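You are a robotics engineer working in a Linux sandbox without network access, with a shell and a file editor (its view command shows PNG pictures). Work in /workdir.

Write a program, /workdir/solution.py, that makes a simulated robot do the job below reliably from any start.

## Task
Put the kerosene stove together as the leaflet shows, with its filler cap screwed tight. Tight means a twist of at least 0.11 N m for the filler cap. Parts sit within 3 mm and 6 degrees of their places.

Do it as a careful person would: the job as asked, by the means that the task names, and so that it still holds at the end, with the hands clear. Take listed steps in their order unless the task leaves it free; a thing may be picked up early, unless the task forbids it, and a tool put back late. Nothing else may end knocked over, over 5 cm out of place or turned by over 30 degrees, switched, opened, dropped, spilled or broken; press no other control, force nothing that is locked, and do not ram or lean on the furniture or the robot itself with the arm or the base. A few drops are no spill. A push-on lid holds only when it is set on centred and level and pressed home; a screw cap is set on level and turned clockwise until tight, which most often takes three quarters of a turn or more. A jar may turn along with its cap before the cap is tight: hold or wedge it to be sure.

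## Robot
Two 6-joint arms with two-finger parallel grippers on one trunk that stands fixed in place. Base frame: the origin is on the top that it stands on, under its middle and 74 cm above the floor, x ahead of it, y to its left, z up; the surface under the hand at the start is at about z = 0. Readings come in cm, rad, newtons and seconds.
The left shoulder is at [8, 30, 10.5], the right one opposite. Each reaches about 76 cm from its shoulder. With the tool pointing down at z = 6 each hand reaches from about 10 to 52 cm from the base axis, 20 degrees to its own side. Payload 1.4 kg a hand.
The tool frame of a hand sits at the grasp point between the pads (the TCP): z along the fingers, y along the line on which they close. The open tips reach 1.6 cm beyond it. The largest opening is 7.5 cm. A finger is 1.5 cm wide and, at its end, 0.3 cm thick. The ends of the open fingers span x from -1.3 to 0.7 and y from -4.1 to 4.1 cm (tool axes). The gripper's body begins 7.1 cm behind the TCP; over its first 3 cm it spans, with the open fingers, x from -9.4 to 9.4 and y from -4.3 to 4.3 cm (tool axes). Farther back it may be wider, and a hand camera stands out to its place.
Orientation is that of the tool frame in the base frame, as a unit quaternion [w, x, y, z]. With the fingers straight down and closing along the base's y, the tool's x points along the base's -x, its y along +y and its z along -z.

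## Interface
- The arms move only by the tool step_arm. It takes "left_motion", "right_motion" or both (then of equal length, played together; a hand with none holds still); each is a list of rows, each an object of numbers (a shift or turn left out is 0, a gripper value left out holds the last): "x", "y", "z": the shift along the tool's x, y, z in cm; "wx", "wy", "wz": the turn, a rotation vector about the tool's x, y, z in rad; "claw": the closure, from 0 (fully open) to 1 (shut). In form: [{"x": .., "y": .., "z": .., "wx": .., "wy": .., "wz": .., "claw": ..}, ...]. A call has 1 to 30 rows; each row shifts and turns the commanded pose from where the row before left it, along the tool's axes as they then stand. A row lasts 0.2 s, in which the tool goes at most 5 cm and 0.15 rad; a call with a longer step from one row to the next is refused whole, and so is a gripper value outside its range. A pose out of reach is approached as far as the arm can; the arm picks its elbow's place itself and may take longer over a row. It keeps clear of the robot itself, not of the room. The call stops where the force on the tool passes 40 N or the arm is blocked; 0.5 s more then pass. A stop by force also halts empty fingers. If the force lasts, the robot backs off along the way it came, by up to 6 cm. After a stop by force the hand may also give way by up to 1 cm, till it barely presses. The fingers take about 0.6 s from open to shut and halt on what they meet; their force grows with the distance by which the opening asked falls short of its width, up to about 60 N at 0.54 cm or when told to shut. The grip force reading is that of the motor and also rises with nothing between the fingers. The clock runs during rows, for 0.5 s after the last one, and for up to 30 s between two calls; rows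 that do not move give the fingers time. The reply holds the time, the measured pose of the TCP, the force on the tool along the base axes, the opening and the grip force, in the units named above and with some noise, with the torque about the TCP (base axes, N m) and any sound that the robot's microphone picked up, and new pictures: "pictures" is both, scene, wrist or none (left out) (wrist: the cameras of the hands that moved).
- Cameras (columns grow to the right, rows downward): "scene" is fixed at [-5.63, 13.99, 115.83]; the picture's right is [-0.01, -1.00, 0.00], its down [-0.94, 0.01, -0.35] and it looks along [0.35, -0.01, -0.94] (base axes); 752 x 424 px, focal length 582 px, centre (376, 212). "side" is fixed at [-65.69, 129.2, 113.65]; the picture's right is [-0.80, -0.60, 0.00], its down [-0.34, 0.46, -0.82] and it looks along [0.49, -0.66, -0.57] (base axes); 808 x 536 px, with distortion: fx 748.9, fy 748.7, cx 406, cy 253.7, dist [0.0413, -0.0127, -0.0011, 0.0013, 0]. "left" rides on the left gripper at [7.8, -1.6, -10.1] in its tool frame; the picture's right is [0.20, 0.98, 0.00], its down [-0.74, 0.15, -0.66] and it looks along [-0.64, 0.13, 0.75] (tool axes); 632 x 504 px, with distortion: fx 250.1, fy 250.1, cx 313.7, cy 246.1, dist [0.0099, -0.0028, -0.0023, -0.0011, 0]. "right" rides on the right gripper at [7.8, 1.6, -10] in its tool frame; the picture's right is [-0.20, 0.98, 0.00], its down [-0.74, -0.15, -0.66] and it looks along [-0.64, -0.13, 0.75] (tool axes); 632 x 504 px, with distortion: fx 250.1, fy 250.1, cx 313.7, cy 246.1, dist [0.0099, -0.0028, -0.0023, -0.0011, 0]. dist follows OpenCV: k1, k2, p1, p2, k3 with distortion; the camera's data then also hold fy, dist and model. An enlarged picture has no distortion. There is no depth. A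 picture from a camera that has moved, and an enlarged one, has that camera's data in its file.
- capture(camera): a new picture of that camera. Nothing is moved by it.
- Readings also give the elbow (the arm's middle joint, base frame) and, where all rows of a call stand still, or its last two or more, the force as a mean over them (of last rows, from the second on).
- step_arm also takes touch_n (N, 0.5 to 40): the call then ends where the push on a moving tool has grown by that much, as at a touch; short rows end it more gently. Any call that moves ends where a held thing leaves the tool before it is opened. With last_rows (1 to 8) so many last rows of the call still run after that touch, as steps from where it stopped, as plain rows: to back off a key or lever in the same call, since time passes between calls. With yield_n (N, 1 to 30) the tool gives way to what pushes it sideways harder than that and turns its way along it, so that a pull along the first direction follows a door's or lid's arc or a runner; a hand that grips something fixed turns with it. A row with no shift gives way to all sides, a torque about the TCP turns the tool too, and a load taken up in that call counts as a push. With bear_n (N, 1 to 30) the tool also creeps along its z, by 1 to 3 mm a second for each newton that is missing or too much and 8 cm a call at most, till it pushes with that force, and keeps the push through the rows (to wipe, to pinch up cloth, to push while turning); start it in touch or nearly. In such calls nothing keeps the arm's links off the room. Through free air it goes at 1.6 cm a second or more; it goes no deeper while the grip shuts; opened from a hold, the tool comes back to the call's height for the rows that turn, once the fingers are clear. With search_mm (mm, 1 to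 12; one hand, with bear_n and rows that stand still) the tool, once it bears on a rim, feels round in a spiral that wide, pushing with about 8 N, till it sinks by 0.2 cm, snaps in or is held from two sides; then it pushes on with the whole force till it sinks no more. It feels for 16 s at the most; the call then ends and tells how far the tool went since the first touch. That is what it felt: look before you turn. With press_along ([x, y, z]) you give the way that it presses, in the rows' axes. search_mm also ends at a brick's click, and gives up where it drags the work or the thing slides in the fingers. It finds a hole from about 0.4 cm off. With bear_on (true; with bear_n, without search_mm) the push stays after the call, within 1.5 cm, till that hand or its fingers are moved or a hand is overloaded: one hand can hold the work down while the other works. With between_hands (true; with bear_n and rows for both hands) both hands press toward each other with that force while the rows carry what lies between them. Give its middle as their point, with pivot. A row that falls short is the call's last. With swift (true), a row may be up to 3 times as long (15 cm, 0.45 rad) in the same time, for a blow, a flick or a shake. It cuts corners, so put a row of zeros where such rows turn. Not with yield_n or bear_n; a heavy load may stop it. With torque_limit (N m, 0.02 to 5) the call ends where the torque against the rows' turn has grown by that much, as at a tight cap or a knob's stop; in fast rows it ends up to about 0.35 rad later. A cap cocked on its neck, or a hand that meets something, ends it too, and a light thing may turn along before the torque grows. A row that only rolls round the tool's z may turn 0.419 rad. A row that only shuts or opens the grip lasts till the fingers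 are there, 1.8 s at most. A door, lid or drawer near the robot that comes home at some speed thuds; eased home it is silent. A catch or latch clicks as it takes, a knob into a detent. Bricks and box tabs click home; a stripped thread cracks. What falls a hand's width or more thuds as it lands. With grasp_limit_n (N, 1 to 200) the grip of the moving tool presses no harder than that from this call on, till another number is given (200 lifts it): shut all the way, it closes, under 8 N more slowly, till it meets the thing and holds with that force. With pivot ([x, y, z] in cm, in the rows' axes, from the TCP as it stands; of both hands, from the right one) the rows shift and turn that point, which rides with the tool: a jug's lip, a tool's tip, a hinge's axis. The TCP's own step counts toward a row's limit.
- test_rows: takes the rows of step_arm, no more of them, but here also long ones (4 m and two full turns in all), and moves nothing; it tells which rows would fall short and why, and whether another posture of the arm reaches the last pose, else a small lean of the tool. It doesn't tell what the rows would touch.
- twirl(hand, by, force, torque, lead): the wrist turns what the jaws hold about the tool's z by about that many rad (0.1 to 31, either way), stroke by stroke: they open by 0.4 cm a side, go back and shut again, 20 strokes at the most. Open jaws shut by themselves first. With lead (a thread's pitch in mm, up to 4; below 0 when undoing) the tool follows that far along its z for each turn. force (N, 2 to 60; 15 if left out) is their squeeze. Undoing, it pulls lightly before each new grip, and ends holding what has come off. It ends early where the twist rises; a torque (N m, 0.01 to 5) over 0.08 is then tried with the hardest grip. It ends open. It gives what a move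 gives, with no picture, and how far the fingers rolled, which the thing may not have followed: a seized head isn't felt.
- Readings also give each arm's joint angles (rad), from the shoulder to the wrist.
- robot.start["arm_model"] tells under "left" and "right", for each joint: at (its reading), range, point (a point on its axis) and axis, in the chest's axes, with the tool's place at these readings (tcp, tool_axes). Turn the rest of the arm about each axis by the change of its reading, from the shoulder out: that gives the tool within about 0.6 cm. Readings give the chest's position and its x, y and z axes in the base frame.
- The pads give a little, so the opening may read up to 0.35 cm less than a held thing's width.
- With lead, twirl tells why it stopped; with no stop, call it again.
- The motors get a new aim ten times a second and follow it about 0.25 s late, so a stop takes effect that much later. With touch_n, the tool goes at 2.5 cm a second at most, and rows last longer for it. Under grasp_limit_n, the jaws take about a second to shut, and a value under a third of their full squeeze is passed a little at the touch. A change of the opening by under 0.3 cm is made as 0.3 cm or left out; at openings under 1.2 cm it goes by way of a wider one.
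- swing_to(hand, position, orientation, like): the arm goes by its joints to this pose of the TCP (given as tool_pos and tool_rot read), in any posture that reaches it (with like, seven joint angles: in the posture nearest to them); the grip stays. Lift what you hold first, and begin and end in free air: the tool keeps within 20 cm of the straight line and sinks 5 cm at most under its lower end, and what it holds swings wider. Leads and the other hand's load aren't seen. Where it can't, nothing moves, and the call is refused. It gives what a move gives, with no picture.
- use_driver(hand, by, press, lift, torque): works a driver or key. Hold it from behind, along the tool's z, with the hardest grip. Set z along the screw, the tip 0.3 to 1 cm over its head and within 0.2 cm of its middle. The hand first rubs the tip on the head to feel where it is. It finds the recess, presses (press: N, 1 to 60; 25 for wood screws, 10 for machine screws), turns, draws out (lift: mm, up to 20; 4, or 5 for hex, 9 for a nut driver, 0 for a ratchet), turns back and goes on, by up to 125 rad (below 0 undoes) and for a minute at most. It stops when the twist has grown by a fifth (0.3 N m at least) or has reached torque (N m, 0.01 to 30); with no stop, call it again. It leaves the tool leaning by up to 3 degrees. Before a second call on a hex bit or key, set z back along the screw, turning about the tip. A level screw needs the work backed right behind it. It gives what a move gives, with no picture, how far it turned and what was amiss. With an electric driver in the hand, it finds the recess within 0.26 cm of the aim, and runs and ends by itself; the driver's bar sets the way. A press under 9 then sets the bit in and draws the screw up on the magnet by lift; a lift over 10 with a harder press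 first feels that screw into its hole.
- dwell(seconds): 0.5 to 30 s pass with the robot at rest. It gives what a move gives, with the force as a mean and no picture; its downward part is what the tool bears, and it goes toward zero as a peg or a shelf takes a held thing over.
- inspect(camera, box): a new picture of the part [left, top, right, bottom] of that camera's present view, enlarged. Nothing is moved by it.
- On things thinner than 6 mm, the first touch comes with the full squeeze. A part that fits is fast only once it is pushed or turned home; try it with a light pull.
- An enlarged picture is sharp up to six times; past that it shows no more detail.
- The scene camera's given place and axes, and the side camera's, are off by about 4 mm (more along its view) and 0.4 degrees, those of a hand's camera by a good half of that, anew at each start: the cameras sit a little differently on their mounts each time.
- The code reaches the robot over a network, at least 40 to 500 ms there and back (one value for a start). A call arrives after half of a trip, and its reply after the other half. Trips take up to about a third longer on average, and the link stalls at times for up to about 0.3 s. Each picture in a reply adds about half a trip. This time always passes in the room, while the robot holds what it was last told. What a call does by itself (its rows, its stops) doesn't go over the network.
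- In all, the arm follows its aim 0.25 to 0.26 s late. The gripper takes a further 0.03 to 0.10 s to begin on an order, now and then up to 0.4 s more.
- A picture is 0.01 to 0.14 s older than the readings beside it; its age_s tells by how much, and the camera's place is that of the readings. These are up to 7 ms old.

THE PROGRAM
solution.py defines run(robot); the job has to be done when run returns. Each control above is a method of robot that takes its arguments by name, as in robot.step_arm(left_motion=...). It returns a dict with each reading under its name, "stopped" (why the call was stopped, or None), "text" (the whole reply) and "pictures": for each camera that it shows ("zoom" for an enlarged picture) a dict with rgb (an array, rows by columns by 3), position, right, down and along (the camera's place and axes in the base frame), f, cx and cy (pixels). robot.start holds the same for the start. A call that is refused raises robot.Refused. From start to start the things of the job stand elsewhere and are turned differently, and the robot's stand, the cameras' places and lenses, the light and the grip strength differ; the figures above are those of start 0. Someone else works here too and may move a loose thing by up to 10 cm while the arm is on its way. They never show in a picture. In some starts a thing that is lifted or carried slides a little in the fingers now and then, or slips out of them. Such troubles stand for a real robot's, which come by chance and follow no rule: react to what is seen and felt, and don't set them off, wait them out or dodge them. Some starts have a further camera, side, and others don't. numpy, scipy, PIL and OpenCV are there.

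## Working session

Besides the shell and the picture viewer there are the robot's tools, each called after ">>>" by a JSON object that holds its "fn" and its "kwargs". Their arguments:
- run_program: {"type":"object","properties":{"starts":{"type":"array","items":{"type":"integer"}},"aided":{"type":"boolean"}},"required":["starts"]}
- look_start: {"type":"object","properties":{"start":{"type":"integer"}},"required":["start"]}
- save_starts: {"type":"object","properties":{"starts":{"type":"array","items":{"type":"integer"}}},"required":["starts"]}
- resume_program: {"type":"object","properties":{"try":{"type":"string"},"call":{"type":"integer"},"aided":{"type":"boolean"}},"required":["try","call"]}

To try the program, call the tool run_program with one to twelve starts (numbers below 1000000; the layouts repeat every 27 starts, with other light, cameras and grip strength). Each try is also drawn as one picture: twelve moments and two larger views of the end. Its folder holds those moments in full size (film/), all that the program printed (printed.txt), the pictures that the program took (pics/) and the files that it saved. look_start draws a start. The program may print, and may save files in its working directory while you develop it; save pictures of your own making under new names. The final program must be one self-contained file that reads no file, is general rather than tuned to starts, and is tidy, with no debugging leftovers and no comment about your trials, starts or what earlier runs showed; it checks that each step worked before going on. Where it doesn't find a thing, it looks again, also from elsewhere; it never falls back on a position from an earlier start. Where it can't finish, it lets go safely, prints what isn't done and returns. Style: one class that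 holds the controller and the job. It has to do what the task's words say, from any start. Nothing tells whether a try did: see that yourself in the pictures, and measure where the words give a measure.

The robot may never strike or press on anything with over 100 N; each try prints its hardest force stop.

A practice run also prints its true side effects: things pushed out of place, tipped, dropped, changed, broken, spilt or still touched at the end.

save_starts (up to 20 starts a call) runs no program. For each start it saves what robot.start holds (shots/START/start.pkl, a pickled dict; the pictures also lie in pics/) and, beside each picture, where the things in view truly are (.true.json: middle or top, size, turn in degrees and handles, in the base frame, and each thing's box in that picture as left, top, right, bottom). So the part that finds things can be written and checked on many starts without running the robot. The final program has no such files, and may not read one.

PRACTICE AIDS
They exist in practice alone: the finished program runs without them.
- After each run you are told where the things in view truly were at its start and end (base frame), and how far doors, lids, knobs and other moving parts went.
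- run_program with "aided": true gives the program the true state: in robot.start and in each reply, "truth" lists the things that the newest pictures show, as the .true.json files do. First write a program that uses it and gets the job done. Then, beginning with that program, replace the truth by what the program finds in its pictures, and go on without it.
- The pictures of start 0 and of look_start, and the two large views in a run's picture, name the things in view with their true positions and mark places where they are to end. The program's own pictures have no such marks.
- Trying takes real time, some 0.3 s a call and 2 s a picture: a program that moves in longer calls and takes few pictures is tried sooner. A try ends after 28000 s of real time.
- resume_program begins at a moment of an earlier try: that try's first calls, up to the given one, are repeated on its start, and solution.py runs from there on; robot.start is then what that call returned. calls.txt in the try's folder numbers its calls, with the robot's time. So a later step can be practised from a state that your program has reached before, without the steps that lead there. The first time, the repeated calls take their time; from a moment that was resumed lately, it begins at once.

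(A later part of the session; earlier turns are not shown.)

```bash
cd /workdir/w && cat src/b_est.py
```

```text
# How each kind is sought: the levels of its outline, the angle over which that repeats, the room it needs.
SOUGHT = {"tank": ((6.07, 8.7), 0, 10), "plate": ((2.1, 0.5), 0, 8), "drum": ((7.8,), 0, 6.5),
          "wide sleeve": ((9.8,), 0, 4.5), "narrow sleeve": ((11.4,), 0, 2.2), "spreader": ((1.3,), 0, 2.5),
          "wick rack": ((2.4, 7.04), np.pi, 3), "leg rack": ((3.4, 14.27), np.pi, 2), "cap": ((1.46,), 0, 1),
          "support": ((3.45,), np.pi, 0.8)}
# How the things that can fall over come to lie, with their middle over the origin.
LYING = {kind: [shift(z=height) @ turn(axis, np.pi / 2) @ shift(z=-SHAPES[kind].height / 2) for axis, height in rests]
         for kind, rests in {"wick tube": [(0, 0.6)], "leg": [(0, 0.7)], "narrow sleeve": [(0, 2.82)], "cap": [(0, 1.57)],
                             "support": [(0, 0.56), (1, 2.15)]}.items()}
ON_TABLE = (0.002, 0.002, 0.03, 0.4, 0.4, 0.02)
# Growing doubts about a thing that was jogged, one that sits askew and one that slid in the fingers.
JOGGED = np.array([[0] * 6, [0.005, 0.005, 0.03, 0.25, 0.25, 0.05], [0.01, 0.01, 0.1, 0.8, 0.8, 0.1]])
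ASKEW = np.array([[0] * 6, [0.04, 0.04, 0.04, 0.15, 0.15, 0.2], [0.12, 0.12, 0.12, 0.4, 0.4, 0.6]])
SLID = np.array([[0] * 6, [0.01, 0.06, 0.01, 0.25, 0.03, 0.25], [0.03, 0.2, 0.03, 0.7, 0.05, 0.7]])
MODEL_NOISE = np.diag([0.002] * 3 + [0.015] * 3) ** 2
TILTS, STEEP = (-0.15, 0.05, 0.2, 0.35, 0.5, 0.65, 0.85), (0.95, 1.1)
# Usual value and doubt of the joints' offsets, scale errors, play and sag.
ARM_ERRORS = np.array([(0, 0.015)] * 3 + [(0, 0.045)] * 3
                      + [(scale, 0.006) for scale in (-0.002, 0.005, -0.004, -0.001, -0.007, 0)]
                      + [(0.0022, 0.001)] + [(0.001, 0.001)] * 5 + [(0.003, 0.005), (0.01, 0.007), (0.004, 0.01)])
MID_POSTURE = np.array([0, 0.4, 1.5, 1.0, 0, 0])
ARM_DRIFT = np.array([0.0015, 0.0015, 0.0015, 0.0025, 0.0025, 0.003])


def make_grips(kind, tips, width, opening, offsets=(0.0,), yaws=range(0, 360, 15), tilts=TILTS, cost=0.0, askew=0.0, short=0.0):
    """Ways to take a standing thing: the fingertips' height, the width held and the opening before.

    The fingers close on a line at an offset from the thing's axis.  Each grip can be had at several yaws.
    A small thing may be taken askew by some angle, as the fingers turn it while they close.
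    Steeply tilted grips that stop short of the axis also reach a thing that lies on the table.
    """
    wall, yaws, balls, grips = width < 1, np.radians(yaws), hand_balls(opening), []
    for offset, tilt in product(offsets, tilts):
        pad = shift(-short, offset, tips + 0.9 * np.cos(tilt) + 0.7 * abs(np.sin(tilt)))
        pose = pad @ turn(1, np.pi - tilt) @ shift(0.5 * wall, 0, -0.7)
        angles = np.array(list(product((0, -askew, askew) if askew else (0,), repeat=2)))
        skews = inverse(pose) @ turn(2, angles[:, 0]) @ pose @ shift(z=0.7) @ turn(0, angles[:, 1]) @ shift(z=-0.7)
        gaps = np.array([[(distance_to(SHAPES[kind], apply(turn(2, yaw) @ pose @ skew, balls[:, :3])) - balls[:, 3]).min()
                          for yaw in yaws] for skew in skews])
        if gaps.max() > 0.1:
            costs = np.where(gaps > 0.1, cost + abs(tilt - 0.2) + 7 * abs(angles).sum(1)[:, None], np.inf)
            grips.append(Record(pose=pose, yaws=yaws, skews=skews, costs=costs, tilt=tilt, wall=wall, width=width,
                                opening=opening, release=min(1.1 * width + 0.9, FULL_OPENING)))
    return grips


GRIPS = {
    "cap": make_grips("cap", 0.3, 3.1, 5.0, tilts=(0, 0.15, 0.3, 0.45, 0.6)) + make_grips("cap", 0.0, 3.1, 5.0, tilts=STEEP, cost=9),
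    "wick tube": make_grips("wick tube", 3.9, 1.2, 2.6) + make_grips("wick tube", 3.9, 1.2, 2.6, tilts=STEEP, cost=5, short=0.5),
    "drum": make_grips("drum", 5.8, 0.3, 2.4, (7.66, -7.66)),
    "wide sleeve": make_grips("wide sleeve", 8.0, 0.3, 2.2, (5.78, -5.78)),
    "narrow sleeve": make_grips("narrow sleeve", 9.4, 5.64, 7.4)
    + make_grips("narrow sleeve", 7.5, 5.64, 7.4, tilts=STEEP, cost=5)
    + make_grips("narrow sleeve", 9.9, 0.3, 2.0, (2.67, -2.67), cost=2),
    "spreader": make_grips("spreader", 1.6, 1.58, 3.4),
    "leg": make_grips("leg", 10.6, 1.4, 3.0) + make_grips("leg", 7.5, 1.4, 3.0)
    + make_grips("leg", 11.8, 1.4, 3.0, tilts=(0.42, 0.58), cost=1) + make_grips("leg", 7.5, 1.4, 3.0, tilts=STEEP, cost=5, short=0.4),
    "plate": make_grips("plate", 0.12, 5.95, 7.5, (9.52,), (60, 180, 300))
    + make_grips("plate", 0.12, 5.95, 7.5, (-9.52,), (0, 120, 240))
    + make_grips("plate", 0.65, 0.3, 2.4, (12.35, -12.35), cost=4),
    "support": make_grips("support", 1.5, 1.12, 3.2, yaws=(0, 180), askew=0.25)
    + make_grips("support", 2.2, 1.12, 3.2, yaws=(0, 180), tilts=(-0.5, -0.35, -0.15), cost=1, askew=0.28)
    + make_grips("support", 2.0, 4.3, 6.2, yaws=(90, 270), tilts=(-0.5, -0.35) + TILTS, cost=1.5, askew=0.28)
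    + make_grips("support", 1.5, 4.3, 6.2, yaws=(90, 270), tilts=STEEP, cost=5, askew=0.28, short=0.55)
    + make_grips("support", 1.5, 1.12, 3.2, yaws=(0, 180), tilts=STEEP, cost=5, askew=0.25),
}
# The turns after which a thing that is not round fits its place again.
SYMMETRY = {"plate": 2 * np.pi / 3, "support": np.pi}


class Trouble(Exception):
    """A step that did not work."""


class Stopped(Trouble):
    """A move that the robot ended early."""


class StoveBuilder:
    """Finds the parts, plans the grips and carries out the leaflet's steps."""

    def __init__(self, robot):
        self.robot = robot
        self.reply = robot.start
        self.state, self.spread = np.zeros(0), np.zeros((0, 0))
        self.things = []
        self.table = None
        self.random = np.random.default_rng(0)
        self.scene = self.new_thing("camera", None, camera_pose(robot.start["pictures"]["scene"]),
                                    (0.007, 0.007, 0.007, 0.4, 0.4, 0.9))
        self.trunk = self.new_thing("trunk", None, np.eye(4), np.zeros(6))
        self.arms = [self.new_arm(side) for side in SHOULDER]
        self.leaflet, self.tank, self.plate, self.drum, self.wide, self.narrow, self.spreader, self.cap = (
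            self.new_thing(kind) for kind in
            ("leaflet", "tank", "plate", "drum", "wide sleeve", "narrow sleeve", "spreader", "cap"))
        self.wick_rack, self.leg_rack = self.new_thing("wick rack"), self.new_thing("leg rack")
        self.wicks = [self.new_thing("wick tube", self.wick_rack, shift(*at, RACK_FLOOR), (0.02, 0.02, 0, 0.04, 0.04, 0.02))
                      for at in WICK_RACK_HOLES]
        self.legs = [self.new_thing("leg", self.leg_rack, shift(*at, RACK_FLOOR), (0.015, 0.015, 0, 0.04, 0.04, 0.02))
                     for at in LEG_RACK_HOLES]
        self.supports = [self.new_thing("support") for _ in SLOTS]
        self.wall = self.new_thing("wall", self.leaflet, np.eye(4))
        self.steps = self.leaflet_steps()

    # ------------------------------------------------------------ what is where

    def new_block(self, doubts):
        """Adds unknowns with these standard deviations to the filter."""
        block_ = slice(len(self.state), len(self.state) + len(doubts))
        self.state = np.pad(self.state, (0, len(doubts)))
        self.spread = np.pad(self.spread, (0, len(doubts)))
        self.spread[block_, block_] = np.diag(np.square(doubts))
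        return block_

    def new_thing(self, kind, parent=None, base=None, doubts=np.zeros(6)):
        thing = Record(kind=kind, shape=SHAPES.get(kind), parent=parent, base=base, block=self.new_block(doubts),
                       arm=None, seat=None, number=len(self.things))
        self.things.append(thing)
        return thing

    def new_arm(self, side):
        """An arm's unknowns: its joints' errors, the place of its foot and that of its camera."""
        joints = read_joints(self.reply, side)
        arm = Record(side=side, stand=shift(*SHOULDER[side]), joints=joints, way=joints[None], play=np.zeros(6),
                     command=joints, in_step=False, bias=np.zeros(6), droop=np.zeros(6), friction=np.ones(6),
                     opening=self.reply[side + "_grip_width"], held=None, grip=None, shunned=[],
                     errors=self.new_block(ARM_ERRORS[:, 1]), drift=self.new_block(ARM_DRIFT))
        self.state[arm.errors] = ARM_ERRORS[:, 0]
        arm.foot = self.new_thing("foot", None, arm.stand, (0.006, 0.008, 0.001, 2, 2, 2))
        arm.hand = self.new_thing("hand", arm.foot, np.eye(4))
        arm.hand.arm = arm
        arm.body = self.new_thing("arm", None, np.eye(4))
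        arm.body.shape = arm_shape(arm.stand, joints)
        mount = inverse(read_tool(self.reply, side)) @ camera_pose(self.reply["pictures"][side])
        arm.camera = self.new_thing("camera", arm.hand, mount, (0.003, 0.003, 0.003, 0.15, 0.15, 0.3))
        self.measure(arm.hand, tool_pose(arm.stand, joints), (1, 1, 1, 0.25, 0.25, 0.25))
        return arm

    def other(self, arm):
        return self.arms[arm is self.arms[0]]

    def measure(self, thing, pose, doubts):
        """Takes in that a thing is at a pose, within doubts in the thing's axes."""
        now, slopes = self.frame(thing)
        slopes = adjoint(inverse(now)) @ slopes
        gain = np.linalg.solve(slopes @ self.spread @ slopes.T + np.diag(np.square(doubts)), slopes @ self.spread).T
        self.state += gain @ to_step(inverse(now) @ pose)
        self.spread -= gain @ slopes @ self.spread

    def put(self, thing, parent, base, doubts=np.zeros(6)):
        """Starts a thing's estimate anew, at a pose in the axes of its parent."""
        thing.parent, thing.base = parent, base
        self.state[thing.block] = self.spread[thing.block] = self.spread[:, thing.block] = 0
        self.spread[thing.block, thing.block] = self.doubt(thing, doubts)

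    def doubt(self, thing, doubts):
        """Covariance of a thing's pose from doubts in its parent's axes; a held thing turns about the grasp point."""
        carry = inverse(thing.base)
        if thing.parent is None or not thing.parent.arm:
            carry[:3, 3] = 0
        return adjoint(carry) @ np.diag(np.square(doubts)) @ adjoint(carry).T

    def loosen(self, thing, doubts):
        self.spread[thing.block, thing.block] += self.doubt(thing, doubts)

    def joint_errors(self, arm, joints, play):
        """Matrix that gives, from the filter's state, what the true joints differ from their readings."""
        errors = np.zeros((6, len(self.state)))
        errors[:, arm.drift] = np.eye(6)
        errors[:, arm.errors] = np.c_[np.eye(6), np.diag(joints - MID_POSTURE), np.diag(play),
                                      np.eye(6)[:, 1:4] * gravity_load(joints)]
        return errors

    def true_joints(self, arm):
        return arm.joints + self.joint_errors(arm, arm.joints, arm.play) @ self.state

    def frame(self, thing):
        """A thing's pose, and the small step in base axes that each unknown gives it."""
        if thing is None:
            return np.eye(4), np.zeros((6, len(self.state)))
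        pose, slopes = self.frame(thing.parent)
        if thing.arm:
            arm, joints = thing.arm, self.true_joints(thing.arm)
            return tool_pose(pose, joints), slopes + joint_screws(pose, joints) @ self.joint_errors(arm, arm.joints, arm.play)
        pose = pose @ thing.base @ to_pose(self.state[thing.block])
        slopes[:, thing.block] += adjoint(pose)
        return pose, slopes

    def pose(self, thing, within=None):
        """A thing's pose in base axes or in those of another thing."""
        if within is not None:
            return inverse(self.pose(within)) @ self.pose(thing)
        if thing is None:
            return np.eye(4)
        if thing.arm:
            return tool_pose(self.pose(thing.parent), self.true_joints(thing.arm))
        return self.pose(thing.parent) @ thing.base @ to_pose(self.state[thing.block])

    def known(self, thing):
        return thing is None or (thing.base is not None and self.known(thing.parent))

    def solid_things(self):
        return [thing for thing in self.things if thing.shape and self.known(thing)]

    def family(self, thing):
        """The thing and all that stands in it."""
        return [thing] + [member for child in self.things if child.parent is thing for member in self.family(child)]

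    def relative(self, view, thing):
        """A thing's pose in a view's camera axes, and how the unknowns move it in its own axes."""
        (camera, camera_slopes), (pose, slopes) = self.frame(view.camera), self.frame(thing)
        return inverse(camera) @ pose, adjoint(inverse(pose)) @ (slopes - camera_slopes)

    def edges_in_view(self, view, thing, whole=False):
        """Edge points of a thing or of its whole family that nothing hides, in the thing's axes.

        Also gives their share of the points that the thing does not hide itself.
        """
        camera, own = self.pose(view.camera), inverse(self.pose(thing))
        eye, points, tangents = camera[:3, 3], [], []
        for member in self.family(thing) if whole else [thing]:
            pose = self.pose(member)
            on_edge, along = outline(member.shape, apply(inverse(pose), eye))
            points.append(apply(pose, on_edge))
            tangents.append(along @ pose[:3, :3].T)
        points, tangents = np.vstack(points), np.vstack(tangents)
        ahead = apply(inverse(camera), points)
        facing = ~hidden_by(thing.shape, apply(own, points), apply(own, eye))
        keep = facing & in_picture(view, project(view, ahead)) & (ahead[:, 2] > 2)
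        for other in self.solid_things():
            if keep.any() and other is not thing and not (other.kind == "arm" and view.camera is not self.scene):
                local = inverse(self.pose(other))
                keep[keep] = ~hidden_by(other.shape, apply(local, points[keep]), apply(local, eye))
        return apply(own, points[keep]), tangents[keep] @ own[:3, :3].T, keep.sum() / max(facing.sum(), 1)

    def match(self, view, thing, whole=False, extra=np.zeros(6)):
        """Fits a thing to a view without changing the estimate; extra is further doubt about its pose."""
        points, tangents, shown = self.edges_in_view(view, thing, whole)
        if len(points) < 12:
            return Record(share=0.0, surprise=0.0, shown=0.0)
        pose, slopes = self.relative(view, thing)
        spread = slopes @ self.spread @ slopes.T + MODEL_NOISE + self.doubt(thing, extra)
        fit = match_outline(view, pose, spread, points, tangents)
        fit.pose, fit.extra, fit.shown = pose @ to_pose(fit.step), extra, shown
        return fit

    def accept(self, view, thing, fit):
        """Takes a fit into the filter."""
        self.loosen(thing, fit.extra)
        before = self.state.copy()
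        for _ in range(3):
            pose, slopes = self.relative(view, thing)
            spread = slopes @ self.spread @ slopes.T + MODEL_NOISE
            step = to_step(inverse(pose) @ fit.pose) + slopes @ (self.state - before)
            self.state = before + self.spread @ slopes.T @ np.linalg.solve(spread, step)
        gain = self.spread @ slopes.T
        self.spread = self.spread - gain @ np.linalg.solve(np.eye(6) + fit.information @ spread, fit.information) @ gain.T
        self.spread = (self.spread + self.spread.T) / 2

    def see(self, view, thing, least=0.4, shown=0.0, whole=False, extras=JOGGED[:1]):
        """Whether the thing shows where it is expected, within one of the extra doubts; if so, the estimate is improved."""
        best = Record(merit=-1.0)
        for rank, extra in enumerate(extras):
            fit = self.match(view, thing, whole, extra)
            fit.merit = fit.share - 0.14 * rank - 0.006 * max(fit.surprise - 20, 0) if fit.shown > shown else 0.0
            fit.rank = rank
            best = max(best, fit, key=lambda one: one.merit)
            if best.merit > 0.66:
                break
        if best.shown > shown: self.note("  see", thing.kind, best.merit > least, f"share {best.share:.2f} shown {best.shown:.2f} sur {best.surprise:.0f} rank {best.rank}", best.step * 10)
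        if best.merit > least:
            self.accept(view, thing, best)
        return best.merit > least

    def note(self, *words):
        print(f"[{self.robot.n if hasattr(type(self.robot), '_put') else ''}]", *[np.round(w, 2) if isinstance(w, (np.ndarray, float)) else w for w in words], flush=True)

    def hand_view(self, arm, point=None, zoom=1.0):
        """A picture from a hand's camera, which may be enlarged around a point in base axes."""
        if zoom < 1.2:
            picture = self.robot.capture(camera=arm.side)["pictures"][arm.side]
        else:
            whole = make_view(self.robot.start["pictures"][arm.side], arm.camera)
            size = np.array(whole.rgb.shape[1::-1])
            middle, part = project(whole, apply(inverse(self.pose(arm.camera)), point)), size / min(zoom, 6)
            low = np.clip(middle - part / 2, 0, size - part).astype(int)
            box = [*low.tolist(), *(low + part).astype(int).tolist()]
            picture = self.robot.inspect(camera=arm.side, box=box)["pictures"]["zoom"]
        view = make_view(picture, arm.camera)
        view.blocked = np.logical_or(*(finger_mask(view, self.pose(one.hand, arm.camera), one.opening) for one in self.arms))
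        return view

    def see_fingers(self, view, arm):
        """The fingers' outline tells how the camera sits on the hand."""
        shape = finger_shape(arm.opening)
        pose, slopes = self.relative(view, arm.hand)
        fit = match_outline(view, pose, slopes @ self.spread @ slopes.T + MODEL_NOISE, shape.points, shape.tangents)
        self.note("fingers", fit.share, fit.surprise, fit.step * 10)
        if fit.share > 0.6:
            fit.pose, fit.extra, fit.information = pose @ to_pose(fit.step), np.zeros(6), 0.2 * fit.information
            self.accept(view, arm.hand, fit)

    def unsure(self, view, thing):
        """How far off a thing may be, as seen from a camera."""
        slopes = self.relative(view, thing)[1][3:]
        return np.sqrt(np.trace(slopes @ self.spread @ slopes.T))

    def near(self, view, reach):
        """The things that stand on the table within reach of a camera, the largest first."""
        eye = self.pose(view.camera)[:3, 3]
        return sorted((thing for thing in self.solid_things() if thing.kind in SOUGHT and thing.parent is None
                       and length(self.pose(thing)[:3, 3] - eye) < reach + thing.shape.radius), key=lambda one: -one.shape.radius)

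    def see_around(self, view, unsure=0.15):
        """Improves the estimates of the things on the table near the camera that are not known well; gives those seen."""
        return [thing for thing in self.near(view, 42) if self.unsure(view, thing) > unsure
                and self.see(view, thing, 0.55, shown=0.2 if thing is self.tank else 0.5, whole=True)]

    def has_gone(self, view, thing):
        """Whether a view that should show a thing well does not show it."""
        fit = self.match(view, thing, True, JOGGED[1])
        self.note("  check", thing.kind, fit.share, fit.shown, fit.surprise)
        return fit.shown > 0.3 and fit.share < 0.3

    # ------------------------------------------------------------ finding things

    def scene_view(self):
        """The scene camera's picture, pieced together from enlarged parts."""
        picture = self.robot.capture(camera="scene")["pictures"]["scene"]
        height, width = picture["rgb"].shape[:2]
        view = make_view(picture, self.scene)
        view.rgb, view.dist = np.zeros((3 * height, 3 * width, 3), np.uint8), None
        view.focal, view.centre = 3 * view.focal, 3 * view.centre + 1
        for column, row in product(range(3), repeat=2):
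            left, top = int(column * 0.33 * width), int(row * 0.33 * height)
            box = [left, top, left + int(0.34 * width), top + int(0.34 * height)]
            tile = make_view(self.robot.inspect(camera="scene", box=box)["pictures"]["zoom"], self.scene)
            scale = view.focal / tile.focal
            cv2.warpAffine(tile.rgb, np.c_[np.diag(scale), view.centre - scale * tile.centre], view.rgb.shape[1::-1],
                           view.rgb, cv2.INTER_LINEAR, cv2.BORDER_TRANSPARENT)
        return view

    def learn_table(self, view):
        """Notes the colour and extent of the table, and where the leaflet stands."""
        rgb = edge_map(view, self.pose(view.camera), 0)[1].astype(np.float32) + 4
        middle = rgb[np.ix_(abs(MAP_Y) < 40, abs(MAP_X - 30) < 25)].reshape(-1, 3)
        tint = np.log(cv2.blur(rgb, (3, 3)) / np.median(middle[middle[:, 0] > middle[:, 1]], 0))
        wooden = (tint.max(-1) - tint.min(-1) < 0.28) & (tint.mean(-1) > -1)
        wooden = cv2.morphologyEx(wooden.astype(np.uint8), cv2.MORPH_OPEN, np.ones((7, 7), np.uint8))
        _, labels, sizes, _ = cv2.connectedComponentsWithStats(wooden)
        largest = np.argwhere(labels == 1 + sizes[1:, cv2.CC_STAT_AREA].argmax())[:, ::-1]
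        self.table = np.zeros_like(wooden)
        cv2.fillConvexPoly(self.table, cv2.boxPoints(cv2.minAreaRect(largest.astype(np.int32))).astype(np.int32), 1)
        self.find_leaflet(view, np.clip(tint[..., 2], 0, 0.7) * (tint[..., 0] > -0.25) * self.table)

    def find_leaflet(self, view, paper):
        """The leaflet's foot is a straight border between paper and wood, with wood at both ends."""
        coarse = cv2.resize(paper, None, fx=0.5, fy=0.5, interpolation=cv2.INTER_AREA)
        found = []
        for yaw in np.radians(np.arange(-90, 90, 3)):
            kernel = np.zeros((113, 113), np.float32)
            for weight, x0, x1, y0, y1 in ((3, 0.3, 2.5, -20.7, 20.7), (-2, -2.5, -0.3, -20.7, 20.7),
                                           (-1, 0, 2, 21.5, 25), (-1, 0, 2, -25, -21.5)):
                spots = apply(turn(2, yaw), [(x0, y0, 0), (x1, y0, 0), (x1, y1, 0), (x0, y1, 0)])[:, :2] / MAP_STEP / 2 + 56
                strip = cv2.fillConvexPoly(np.zeros_like(kernel), np.round(spots * 8).astype(np.int32), 1, shift=3)
                kernel += weight * strip / strip.sum()
            merit = cv2.filter2D(coarse, -1, kernel, borderType=cv2.BORDER_CONSTANT)
            row, column = np.unravel_index(merit.argmax(), merit.shape)
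            found.append((merit.max(), planar(MAP_X[2 * column], MAP_Y[2 * row], yaw)))
        poses = [pose for _, pose in sorted(found, key=lambda one: -one[0])[:8]]
        self.choose(view, self.leaflet, poses, (0, 0, 0.02, 0.5, 0.8, 0), 0)

    def free_room(self, ignored=()):
        """Map of the distance from each place well within the table to the nearest known thing."""
        free = np.ones_like(self.table)
        for other in self.solid_things():
            if other not in ignored and other.kind != "arm" and other.parent is None:
                for piece in other.shape.pieces:
                    paint(free, apply(self.pose(other), piece), 0)
        within = cv2.distanceTransform(self.table, cv2.DIST_L2, 3) * MAP_STEP > 4
        return cv2.distanceTransform(free, cv2.DIST_L2, 3) * MAP_STEP * within

    def proposals(self, view, thing):
        """Likely poses of a thing that stands on the table."""
        levels, period, room = SOUGHT[thing.kind]
        self.put(thing, None, np.eye(4))
        members = [(member.shape, self.pose(member)) for member in self.family(thing)]
        thing.base = None
        points = np.vstack([apply(pose, shape.points) for shape, pose in members])
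        tangents = np.vstack([shape.tangents @ pose[:3, :3].T for shape, pose in members])
        layers = []
        for level in levels:
            chosen = np.flatnonzero((abs(points[:, 2] - level) < 0.06) & (abs(tangents[:, 2]) < 0.1))
            chosen = chosen[::len(chosen) // 80 + 1]
            if len(chosen):
                field, rgb = edge_map(view, self.pose(view.camera), level)
                layers.append((field, points[chosen], tangents[chosen]))
        best, yaws = np.zeros((2,) + self.table.shape, np.float32)
        for yaw in np.arange(0, period or 0.001, 0.45 / thing.shape.radius):
            merit = sum(level_merit(*layer, yaw) for layer in layers) / len(layers)
            yaws[merit > best] = yaw
            best = np.maximum(best, merit)
        if thing.kind == "support":
            red = cv2.blur(rgb[..., 0].astype(np.float32), (3, 3)) + 1
            best *= 1 - red / cv2.morphologyEx(red, cv2.MORPH_CLOSE, np.ones((17, 17), np.uint8))
        return peaks(best * (self.free_room() > room), yaws, 12)

    def best_turn(self, view, thing, pose):
        """The turn of a round thing at which its holes and sockets lie on edges."""
        seen = inverse(self.pose(view.camera)) @ pose
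        shape = thing.shape
        low = np.maximum(project(view, apply(seen, shape.hull)).min(0) - 10, 0).astype(int)
        high = (project(view, apply(seen, shape.hull)).max(0) + 10).astype(int)
        field = cv2.GaussianBlur(edge_field(*gradients(view.rgb[low[1]:high[1], low[0]:high[0]])), (0, 0), 1)

        def merit(yaw):
            pixels, normals, _ = edge_geometry(view, seen @ turn(2, yaw), shape.points[::2], shape.tangents[::2])
            return (pick_pixels(field, (pixels - low)[None])[0] * doubled(normals)).sum()

        return pose @ turn(2, max(np.radians(np.arange(-180, 180, 1.5)), key=merit))

    def choose(self, view, thing, poses, doubts, least):
        """Takes the one of these poses that fits the view best, if it fits well enough."""
        best = Record(share=-1.0)
        for pose in poses:
            self.put(thing, None, pose, doubts)
            fit = self.match(view, thing, whole=True)
            fit.base, fit.share = pose, fit.share * min(1, 2.5 * fit.shown)
            best = max(best, fit, key=lambda one: one.share)
            if best.share > 0.75 or (best.share > 0.5 and best.share > 2 * fit.share):
                break
        if best.share <= least:
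            thing.base = None
            return False
        self.put(thing, None, best.base, doubts)
        self.accept(view, thing, best)
        return True

    def find(self, view, thing):
        """Seeks a thing anywhere on the table."""
        poses = self.proposals(view, thing)
        if thing in (self.tank, self.plate):
            poses = (self.best_turn(view, thing, pose) for pose in poses[:3])
        return self.choose(view, thing, poses, ON_TABLE, 0.33 if thing.shape.radius > 5 else 0.5)
```

```bash
cd /workdir/w && cat src/c_motion.py src/d_plan.py
```

```text
    # ------------------------------------------------------------ moving

    def order(self, control, **arguments):
        """Calls a control that moves the robot and takes in the readings."""
        try:
            self.reply = getattr(self.robot, control)(**arguments)
        except self.robot.Refused as refusal:
            raise Trouble(f"a move was refused: {refusal}") from None
        for arm in self.arms:
            joints = np.round(read_joints(self.reply, arm.side) / ENCODER_STEP) * ENCODER_STEP
            steps = np.diff(np.vstack([arm.joints, arm.way + joints - arm.way[-1]]), axis=0)
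            for step in steps:
                arm.play = np.clip(arm.play - step / JOINT_PLAY, -1, 1)
            travel = abs(steps).sum(0)
            kept = np.exp(-travel - 0.3 * travel.max())
            self.state[arm.drift] *= kept
            self.spread[arm.drift] *= kept[:, None]
            self.spread[:, arm.drift] *= kept
            self.spread[arm.drift, arm.drift] += np.diag(ARM_DRIFT ** 2 * (1 - kept ** 2) + (travel > 0) * ENCODER_STEP ** 2 / 12)
            arm.joints, arm.way, arm.opening = joints, joints[None], self.reply[arm.side + "_grip_width"]
            arm.body.shape = arm_shape(arm.stand, joints)
        stopped = self.reply["stopped"] or ("out of reach" in self.reply["text"] and "out of reach")
        if stopped:
            for arm in self.arms:
                arm.command, arm.in_step = arm.joints, False
            raise Stopped(stopped)

    def swing(self, arm, joints):
        """Goes to a posture by an absolute order, after which the commanded pose is known."""
        pose = tool_pose(arm.stand, joints)
        self.order("swing_to", hand=arm.side, position=pose[:3, 3].tolist(), like=self.reply[arm.side + "_joint angles"],
                   orientation=np.roll(Rotation.from_matrix(pose[:3, :3]).as_quat(), 1).tolist())
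        arm.command, arm.in_step = joints, True

    def droop(self, arm, joints):
        """How far the soft joints give way under the weight of the held part."""
        middle = tool_pose(arm.stand, joints) @ self.pose(arm.held, arm.hand) @ shift(z=0.4 * arm.held.shape.height)
        rising = (adjoint(shift(*-middle[:3, 3])) @ joint_screws(arm.stand, joints))[5]
        return JOINT_GIVE * WEIGHTS[arm.held.kind] * rising

    def move(self, arm, stretches, pace=0.85, opening=None, free=True, bearing=True, **options):
        """Follows lists of postures, given as joint readings, and slows down at the end of each list.

        Each command leads its joint by what friction holds it back and, if the hand bears a part, by its droop.
        Moves in free air improve that lead.
        """
        way = arm.joints[None]
        for postures in stretches:
            way = np.vstack([way, paced(arm.stand, np.vstack([way[-1], postures]), pace)[1:]])
        steps, lag = np.diff(way, axis=0), arm.friction * joint_lag(way[-1])
        lead = np.clip(arm.command - arm.joints - arm.bias - arm.droop, -1.2 * lag, 1.2 * lag)
        span = abs(steps).sum(0)
        arm.bias = arm.bias * np.exp(-0.3 * span.max())
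        rows = []
        for step, joints in zip(steps, way[1:]):
            lead = lead + np.minimum(abs(step) / 0.001, 1) * (np.sign(step) * lag - lead)
            arm.droop = self.droop(arm, joints) if arm.held and bearing else np.zeros(6)
            command = joints + arm.bias + lead + arm.droop
            rows += rows_between(tool_pose(arm.stand, arm.command), tool_pose(arm.stand, command))
            arm.command = command
        if opening is not None:
            rows[0]["claw"] = 1 - opening / FULL_OPENING
        parts = np.array_split(rows, (len(rows) + 29) // 30)
        for part, stretch in zip(parts, np.array_split(np.vstack([way, way[-1]]), len(parts))):
            arm.way = stretch
            self.order("step_arm", **{arm.side + "_motion": list(part)}, **options)
        miss = way[-1] - arm.joints
        if free and abs(miss).max() > 0.06:
            arm.in_step = False
            raise Trouble(f"the {arm.side} arm fell short")
        if free:
            miss = np.clip(miss, -0.015, 0.015) * (span > 0.002)
            arm.bias = np.clip(arm.bias + 0.5 * miss, -0.035, 0.035)
            arm.friction = np.clip(arm.friction + 0.15 * miss * np.sign(lead) / lag, 0.4, 2)

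    def unfold(self, arm):
        """From the starting posture up, back and aside, clear of the scene camera's view."""
        tucked = np.r_[arm.joints[0], TUCKED[1:]]
        self.move(arm, [[arm.joints + (0, -0.3, -0.1, 0, 0, 0), tucked, np.r_[PARKED[arm.side][0], TUCKED[1:]]]], free=False)
        self.swing(arm, PARKED[arm.side])

    def posture(self, arm, tools):
        """The true joint angles for true tool poses."""
        return solve_joints(self.pose(arm.foot), tools)

    def offsets(self, arm):
        """Roughly, what the true joints differ from their readings."""
        return self.joint_errors(arm, MID_POSTURE, np.zeros(6)) @ self.state

    def readings_for(self, arm, postures):
        """The joint readings at which the arm, going by these true postures, has them."""
        if np.isnan(postures).any():
            raise Trouble(f"a place is out of the {arm.side} arm's reach")
        play, last, offsets, readings = arm.play, self.true_joints(arm), self.offsets(arm), []
        for joints in postures:
            play = np.where(abs(joints - last) > 2e-4, np.sign(last - joints), play)
            readings.append(joints - self.joint_errors(arm, joints - offsets, play) @ self.state)
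            last = joints
        return np.clip(readings, JOINT_LOW + 0.02, JOINT_HIGH - 0.02)

    def travel(self, arm, goal, opening=None):
        """Goes to a true posture by a free way, and meanwhile sets the opening."""
        if not arm.in_step:
            with suppress(Trouble):
                self.swing(arm, arm.joints + arm.bias + arm.droop)
        stops = self.route(arm, goal, max(arm.opening, opening or 0))
        self.move(arm, self.readings_for(arm, stops)[:, None], opening=opening)

    def park(self, arm):
        if not self.is_parked(arm):
            self.travel(arm, PARKED[arm.side] + self.offsets(arm))

    def glide(self, arm, goals, pace=0.4, **options):
        """Takes the hand along straight lines to these true poses."""
        start, postures = self.pose(arm.hand), []
        for goal in goals:
            step = to_step(inverse(start) @ goal)
            count = int(length(step[3:]) + 10 * length(step[:3])) + 1
            postures += [self.posture(arm, start @ to_pose(step * (k + 1) / count)) for k in range(count)]
            start = goal
        self.move(arm, [self.readings_for(arm, postures)], pace, **options)

    def lift(self, arm, height):
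        self.glide(arm, [shift(z=height) @ self.pose(arm.hand)], free=False)

    def miss(self, thing, goal):
        """The turn and shift, in base axes, that would bring a thing to a goal pose."""
        pose = self.pose(thing)
        return np.r_[to_step(goal @ inverse(pose))[:3], goal[:3, 3] - pose[:3, 3]]

    def nudge(self, arm, thing, goal, slack, **options):
        """A small move of the hand or what it holds.  A joint that moves stops a little amiss, so few are used."""
        joints = self.true_joints(arm)
        slopes = adjoint(shift(*-self.pose(thing)[:3, 3])) @ joint_screws(self.pose(arm.foot), joints) / np.array(slack)[:, None]
        wanted = self.miss(thing, goal) / slack
        best = np.inf, None
        for used in list(product((0, 1), repeat=6))[1:]:
            part = slopes * used
            change = np.linalg.solve(part.T @ part + np.eye(6) * 300, part.T @ wanted)
            cost = ((wanted - part @ change) ** 2).sum() + ((part * JOINT_SCATTER) ** 2).sum() + 300 * change @ change
            best = min(best, (cost, change), key=lambda one: one[0])
        self.move(arm, [self.readings_for(arm, [joints + best[1]])], 0.3, **options)

    def settle(self, arm, thing, goal, slack):
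        """Nudges the hand or what it holds until it is at a goal pose within the slack."""
        for _ in range(6):
            self.note("  miss", self.miss(thing, goal) * 10)
            if abs(self.miss(thing, goal) / slack).max() < 1:
                return
            self.nudge(arm, thing, goal, slack)

    def set_fingers(self, arm, opening):
        self.order("step_arm", **{arm.side + "_motion": [{"claw": 1 - min(opening / FULL_OPENING, 1)}]})

    # ------------------------------------------------------------ planning

    def clearance(self, balls, ignored=()):
        """For each row of balls, how far it keeps from the table and from the things on it; 3 at most."""
        flat = balls.reshape(-1, 4)
        gaps = np.minimum(flat[:, 2] - flat[:, 3] + 0.2, 3)
        for thing in self.solid_things():
            if thing not in ignored:
                pose = self.pose(thing)
                hull = apply(pose, thing.shape.hull)
                near = np.flatnonzero(flat[:, 2] - flat[:, 3] < hull[:, 2].max() + 3)
                for axis in (0, 1):
                    beyond = abs(flat[near, axis] - (hull[:, axis].max() + hull[:, axis].min()) / 2) - flat[near, 3]
                    near = near[beyond < np.ptp(hull[:, axis]) / 2 + 3]
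                if len(near):
                    distance = distance_to(thing.shape, apply(inverse(pose), flat[near, :3]))
                    gaps[near] = np.minimum(gaps[near], distance - flat[near, 3])
        return gaps.reshape(balls.shape[:-1]).min(-1)

    def gaps(self, arm, postures, in_hand, ignored):
        """For each true posture, how far an arm and what is in its hand keep from everything."""
        return np.minimum(self.clearance(arm_balls(self.pose(arm.foot), postures, in_hand), ignored),
                          body_gap(arm.stand, postures - self.offsets(arm), in_hand) - 0.7)

    def free_height(self, thing, pose):
        """How far a thing has to be lifted from a pose to be clear of all around it and free to go sideways."""
        ignored, balls = self.family(thing) + [arm.body for arm in self.arms], shape_balls(thing.shape, 2.0)
        aside = np.array([np.eye(4)] + [shift(*polar(far, k * np.pi / 2)) for far in (1.7, 3.4) for k in range(4)])
        for height in np.arange(1.5, 16, 1.0):
            gaps = self.clearance(moved_balls(aside @ shift(z=height) @ pose, balls), ignored)
            if gaps[0] > 1.25 and gaps[1:].reshape(2, 4).min(0).max() > 0.9:
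                break
        return height

    def strain(self, arm, tools, heights, opening, ignored=()):
        """How awkward each tool pose is, also when raised by these heights; infinite where it cannot be had."""
        joints = np.array([self.posture(arm, shift(z=height) @ tools) for height in heights])
        room = joint_room(joints - self.offsets(arm)).min(0)
        fit = np.flatnonzero(room > 0.025)
        costs = np.full(len(tools), np.inf)
        if len(fit):
            joints = joints[:, fit]
            reach = wrist_reach(joints).min(0)
            gap = self.gaps(arm, joints, hand_balls(opening), [*ignored] + [other.body for other in self.arms]).min(0)
            cost = (0.04 / room[fit] + 0.6 * joints[0, :, 4] ** 2 + 0.3 / (joints[0, :, 2] - 0.3)
                    + 4 / np.maximum(reach - 4, 1) + 0.02 * reach + 2.5 * np.exp(-np.maximum(gap, 0) / 0.3)
                    + 8 * ((room[fit] < 0.06) | (gap < 0.08) | (reach < 7)))
            cost += sum(3 * np.exp(-length(joints[0] - shunned) ** 2 / 0.3) for shunned in arm.shunned)
            costs[fit] = np.where((gap > -0.15) & (reach > 6), cost, np.inf)
        return costs

    def blindness(self, arm, tools, point, ignored):
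        """For each tool pose, whether a point is hidden from the hand's camera or beyond its picture."""
        cameras = tools @ self.pose(arm.camera, arm.hand)
        eyes, ahead = cameras[:, :3, 3], apply(inverse(cameras), point[None])[:, 0]
        hidden = ahead[:, 1] < -0.9 * ahead[:, 2]
        for thing in self.solid_things():
            if thing not in ignored and thing.kind != "arm" and length(self.pose(thing)[:2, 3] - point[:2]) < 25:
                local = inverse(self.pose(thing))
                hidden |= hidden_by(thing.shape, apply(local, np.tile(point, (len(tools), 1))), apply(local, eyes))
        return hidden

    def viewpoint(self, arm, point, eyes=(), ignored=()):
        """A posture from which a free hand's camera sees a point well, and otherwise than from these places."""
        stand, other = self.pose(arm.foot), self.other(arm)
        pan = np.arctan2(*(point - stand[:3, 3])[1::-1])
        postures = self.random.uniform((pan - 1.2, -1.2, 0.7, -0.6, -1.2, -1.8), (pan + 1.2, 1.0, 2.6, 1.4, 1.2, 1.8), (40000, 6))
        cameras = tool_pose(stand, postures) @ self.pose(arm.camera, arm.hand)
        x, y, z = apply(inverse(cameras), point[None])[:, 0].T
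        fit = (abs(x) < 0.7 * z) & (abs(y + 0.55 * z) < 0.2 * z) & (wrist_reach(postures) > 9) & (joint_room(postures) > 0.15)
        postures, rays = postures[fit], cameras[fit, :3, 3] - point
        far = length(rays)
        rays /= far[:, None]
        costs = 0.06 * abs(far - 25) + 6 * (rays[:, 2] - 0.6) ** 2 + 0.3 * length(postures - self.true_joints(arm))
        costs += sum(4 * np.exp(6 * (rays @ (eye - point) / length(eye - point) - 1)) for eye in eyes)
        balls = arm_balls(self.pose(other.foot), self.true_joints(other), hand_balls(other.opening)) - (*point, 0)
        along = np.clip(rays @ balls[:, :3].T, 0, far[:, None])[..., None] * rays[:, None]
        costs += 6 * ((length(along - balls[:, :3]) - balls[:, 3]).min(1) < 0.6)
        costs += 6 * self.blindness(arm, tool_pose(stand, postures), point, ignored)
        for batch in np.array_split(costs.argsort(), len(costs) // 200 + 1):
            clear = batch[self.gaps(arm, postures[batch], hand_balls(arm.opening), [arm.body]) > 2.2] if len(batch) else ()
            if len(clear):
                return postures[clear[0]]
        raise Trouble(f"the {arm.side} hand finds no place to look from")

    def taking(self, arm, thing, pose, grips):
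        """For each grip, the cost of taking a thing from a pose, by the grip's skews and yaws."""
        lift = self.free_height(thing, pose)
        costs = []
        for grip in grips:
            tools = (pose @ turn(2, grip.yaws) @ grip.pose @ grip.skews[:, None]).reshape(-1, 4, 4)
            heights = 0, lift / 2, max(lift, self.rise(thing, grip))
            costs.append(self.strain(arm, tools, heights, grip.opening, [thing]).reshape(grip.costs.shape) + grip.costs)
        return costs

    def setting(self, arm, thing, seat, grips):
        """For each grip, the cost of setting a thing into a seat at each of the grip's yaws."""
        pose = self.pose(seat.parent) @ seat.pose
        lift = self.free_height(thing, pose)
        mouth = apply(pose, (0, 0, seat.depth + 0.3))
        costs = []
        for grip in grips:
            tools = pose @ turn(2, grip.yaws) @ grip.pose
            cost = self.strain(arm, tools, (0, lift / 2, max(lift, self.rise(thing, grip))), grip.release, [thing])
            if thing.shape.radius < 2.5 and np.isfinite(cost).any():
                cost += 2 * self.blindness(arm, shift(z=seat.depth) @ tools, mouth, [thing])
            if thing is self.cap and seat.parent:
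                stroke = np.cumprod([np.roll(cost, k) < 8 for k in range(1, 9)], 0).sum(0)
                cost += np.where(stroke > 1, 8 / np.maximum(stroke, 1) + 2 * grip.tilt, np.inf)
            costs.append(cost)
        return costs

    def rise(self, thing, grip):
        """How far the hand has to be raised from a grip for the fingers to be well above the thing."""
        return thing.shape.height - grip.pose[2, 3] + 3.5

    def starts(self, things, pose=None):
        """The ways to get hold of one of the things, where it is or at the given pose."""
        for arm in self.arms:
            if arm.held and pose is None:
                yaws = np.arange(0, 6.28, SYMMETRY.get(arm.held.kind, np.radians(15)))
                grip = Record(**{**vars(arm.grip), "pose": self.pose(arm.hand, arm.held), "yaws": yaws})
                return [Record(arm=arm, thing=arm.held, grips=[grip], costs=[np.where(yaws > 0, np.inf, 0)[None]])]
        starts = [Record(arm=arm, thing=thing, grips=GRIPS[thing.kind]) for arm, thing in product(self.arms, things)]
        for start in starts:
            start.costs = self.taking(start.arm, start.thing, self.pose(start.thing) if pose is None else pose, start.grips)
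        return [start for start in starts if min(costs.min() for costs in start.costs) < np.inf]

    def pairing(self, start, seat, known):
        """The easiest way from a start to a seat; the costs of setting are kept in known."""
        arm, thing, best = start.arm, start.thing, Record(cost=np.inf)
        if (arm, seat, start.grips[0]) not in known:
            known[arm, seat, start.grips[0]] = self.setting(arm, thing, seat, start.grips)
        for grip, picks, places in zip(start.grips, start.costs, known[arm, seat, start.grips[0]]):
            turns = grip.yaws - grip.yaws[:, None]
            costs = picks[..., None] + places + 0.7 * self.is_parked(arm)
            if thing.kind in SYMMETRY:
                costs[:, np.cos(2 * np.pi * turns / SYMMETRY[thing.kind]) < 0.999] = np.inf
            skew, i, j = np.unravel_index(costs.argmin(), costs.shape)
            if costs.min() < best.cost:
                best = Record(cost=costs.min(), arm=arm, thing=thing, seat=seat, grip=grip, skew=grip.skews[skew],
                              hold=turn(2, grip.yaws[i]) @ grip.pose, target=seat.pose @ turn(2, turns[i, j]))
        return best

    def easiest(self, starts, seats, known):
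        return min([Record(cost=np.inf)] + [self.pairing(start, seat, known) for start, seat in product(starts, seats)],
                   key=lambda job: job.cost)

    def spots(self, thing):
        """Seats where a thing can be put down for a new grip, the most promising first: its rack, then the free table."""
        for parts, rack, holes in ((self.wicks, self.wick_rack, WICK_RACK_HOLES), (self.legs, self.leg_rack, LEG_RACK_HOLES)):
            for hole in holes if thing in parts and self.known(rack) else ():
                if all(length(self.pose(part, rack)[:2, 3] - hole) > 1 for part in self.family(rack)[1:]):
                    yield Record(parent=rack, pose=shift(*hole, RACK_FLOOR), depth=rack.shape.height - RACK_FLOOR)
        room = self.free_room(self.family(thing))[::10, ::10] - thing.shape.radius
        places = np.dstack(np.meshgrid(MAP_X[::10], MAP_Y[::10]))[room > 2]
        reaches = np.array([abs(length(places - arm.stand[:2, 3]) - 30) for arm in self.arms])
        awkward = 0.5 * reaches.max(0) + 0.5 * reaches.min(0) - np.minimum(room[room > 2], 7)
        for _ in range(min(len(places), 30)):
            place = places[awkward.argmin()]
            awkward += 8 * np.exp(-length(places - place) ** 2 / 40)
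            for yaw in np.arange(0, SYMMETRY.get(thing.kind, 0.1) - 0.01, np.pi / 3):
                yield Record(parent=None, pose=planar(*place, yaw), depth=0.0)

    def plan(self, things, seats):
        """The next job that brings one of the things to one of the seats, or else to a spot on the way there.

        Things and seats are paired so that all goes easily, and the seats at the far side are filled first.
        """
        def rank(job):
            foot, middle = job.arm.stand[:2, 3], self.pose(job.seat.parent)
            depth = length((middle @ job.seat.pose)[:2, 3] - foot) - length(middle[:2, 3] - foot)
            return job.cost - 0.15 * depth + 0.06 * length(self.pose(job.thing)[:2, 3] - foot)

        starts, known = self.starts(things), {}
        jobs = [[self.easiest([start for start in starts if start.thing is thing], [seat], known) for seat in seats]
                for thing in things]
        pairs = zip(*linear_sum_assignment([[min(job.cost, 20) for job in row] for row in jobs]))
        direct = [jobs[i][j] for i, j in pairs if jobs[i][j].cost < np.inf]
        best = min(direct, key=rank) if direct else Record(cost=np.inf)
        if best.cost < 10:
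            return best
        for count, spot in enumerate(self.spots(things[0])):
            job = self.easiest(starts, [spot], known)
            if job.cost < best.cost:
                job.cost += self.easiest(self.starts([job.thing], self.pose(spot.parent) @ spot.pose), seats, known).cost
                job.cost += 4 if spot.parent is None else 2
                best = min(best, job, key=lambda one: one.cost)
            if count > 8 and best.cost < np.inf:
                break
        if best.cost < np.inf:
            return best
        raise Trouble(f"no way to take the {things[0].kind} to its place")

    def is_parked(self, arm):
        return abs(arm.joints - PARKED[arm.side]).max() < 0.1

    def route(self, arm, goal, opening):
        """Postures, as true joint angles, by which the arm gets to a goal posture without touching anything."""
        if np.isnan(goal).any():
            raise Trouble(f"a place is out of the {arm.side} arm's reach")
        stand, ends = self.pose(arm.foot), np.array([self.true_joints(arm), goal])
        in_hand, ignored, random = hand_balls(opening), [arm.body], np.random.default_rng(len(arm.shunned))
        if arm.held:
            in_hand = np.vstack([in_hand, moved_balls(self.pose(arm.held, arm.hand), shape_balls(arm.held.shape))])
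            ignored.append(arm.held)
        end_gaps = self.gaps(arm, ends, in_hand, ignored)

        def is_clear(postures, margin):
            away = length(tool_pose(stand, postures)[:, None, :3, 3] - tool_pose(stand, ends)[:, :3, 3])
            needed = np.minimum((end_gaps - 0.3 + margin * away / 18).min(1), margin)
            return (self.gaps(arm, postures, in_hand, ignored) > needed) & (wrist_reach(postures) > 5)

        def escape(posture):
            """Short steps up and out of a tight place."""
            for stride in np.geomspace(0.035, 0.15, 12):
                tried = np.clip(posture + random.normal(0, stride, (40, 6)), JOINT_LOW + 0.1, JOINT_HIGH - 0.1)
                merit = (np.minimum(self.gaps(arm, tried, in_hand, ignored), 2) + 0.3 * tool_pose(stand, tried)[:, 2, 3]
                         + 0.5 * np.minimum(wrist_reach(tried), 9))
                posture = tried[merit.argmax()]
                yield posture

        usual = [raised(stand, end, height) for end in ends for height in (2, 4, 7, 11, 15, 20, 26)]
        usual += [np.r_[end[0], TUCKED[1:4], other[4:]] for end in ends for other in ends]
        between = ends[0] + random.random((60, 1)) * (ends[1] - ends[0]) + random.normal(0, 0.3, (60, 6))
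        more = np.clip(between - (0, 0.3, 0.2, 0, 0, 0), JOINT_LOW + 0.12, JOINT_HIGH - 0.12)
        for margin in (1.8, 1.8, 1.3, 0.9):
            way = shortest_way(np.vstack([ends, usual, more]), lambda postures: is_clear(postures, margin))
            if way is not None:
                return way
            more = [*escape(ends[0]), *escape(ends[1])]
        raise Trouble(f"no free way for the {arm.side} arm")
```

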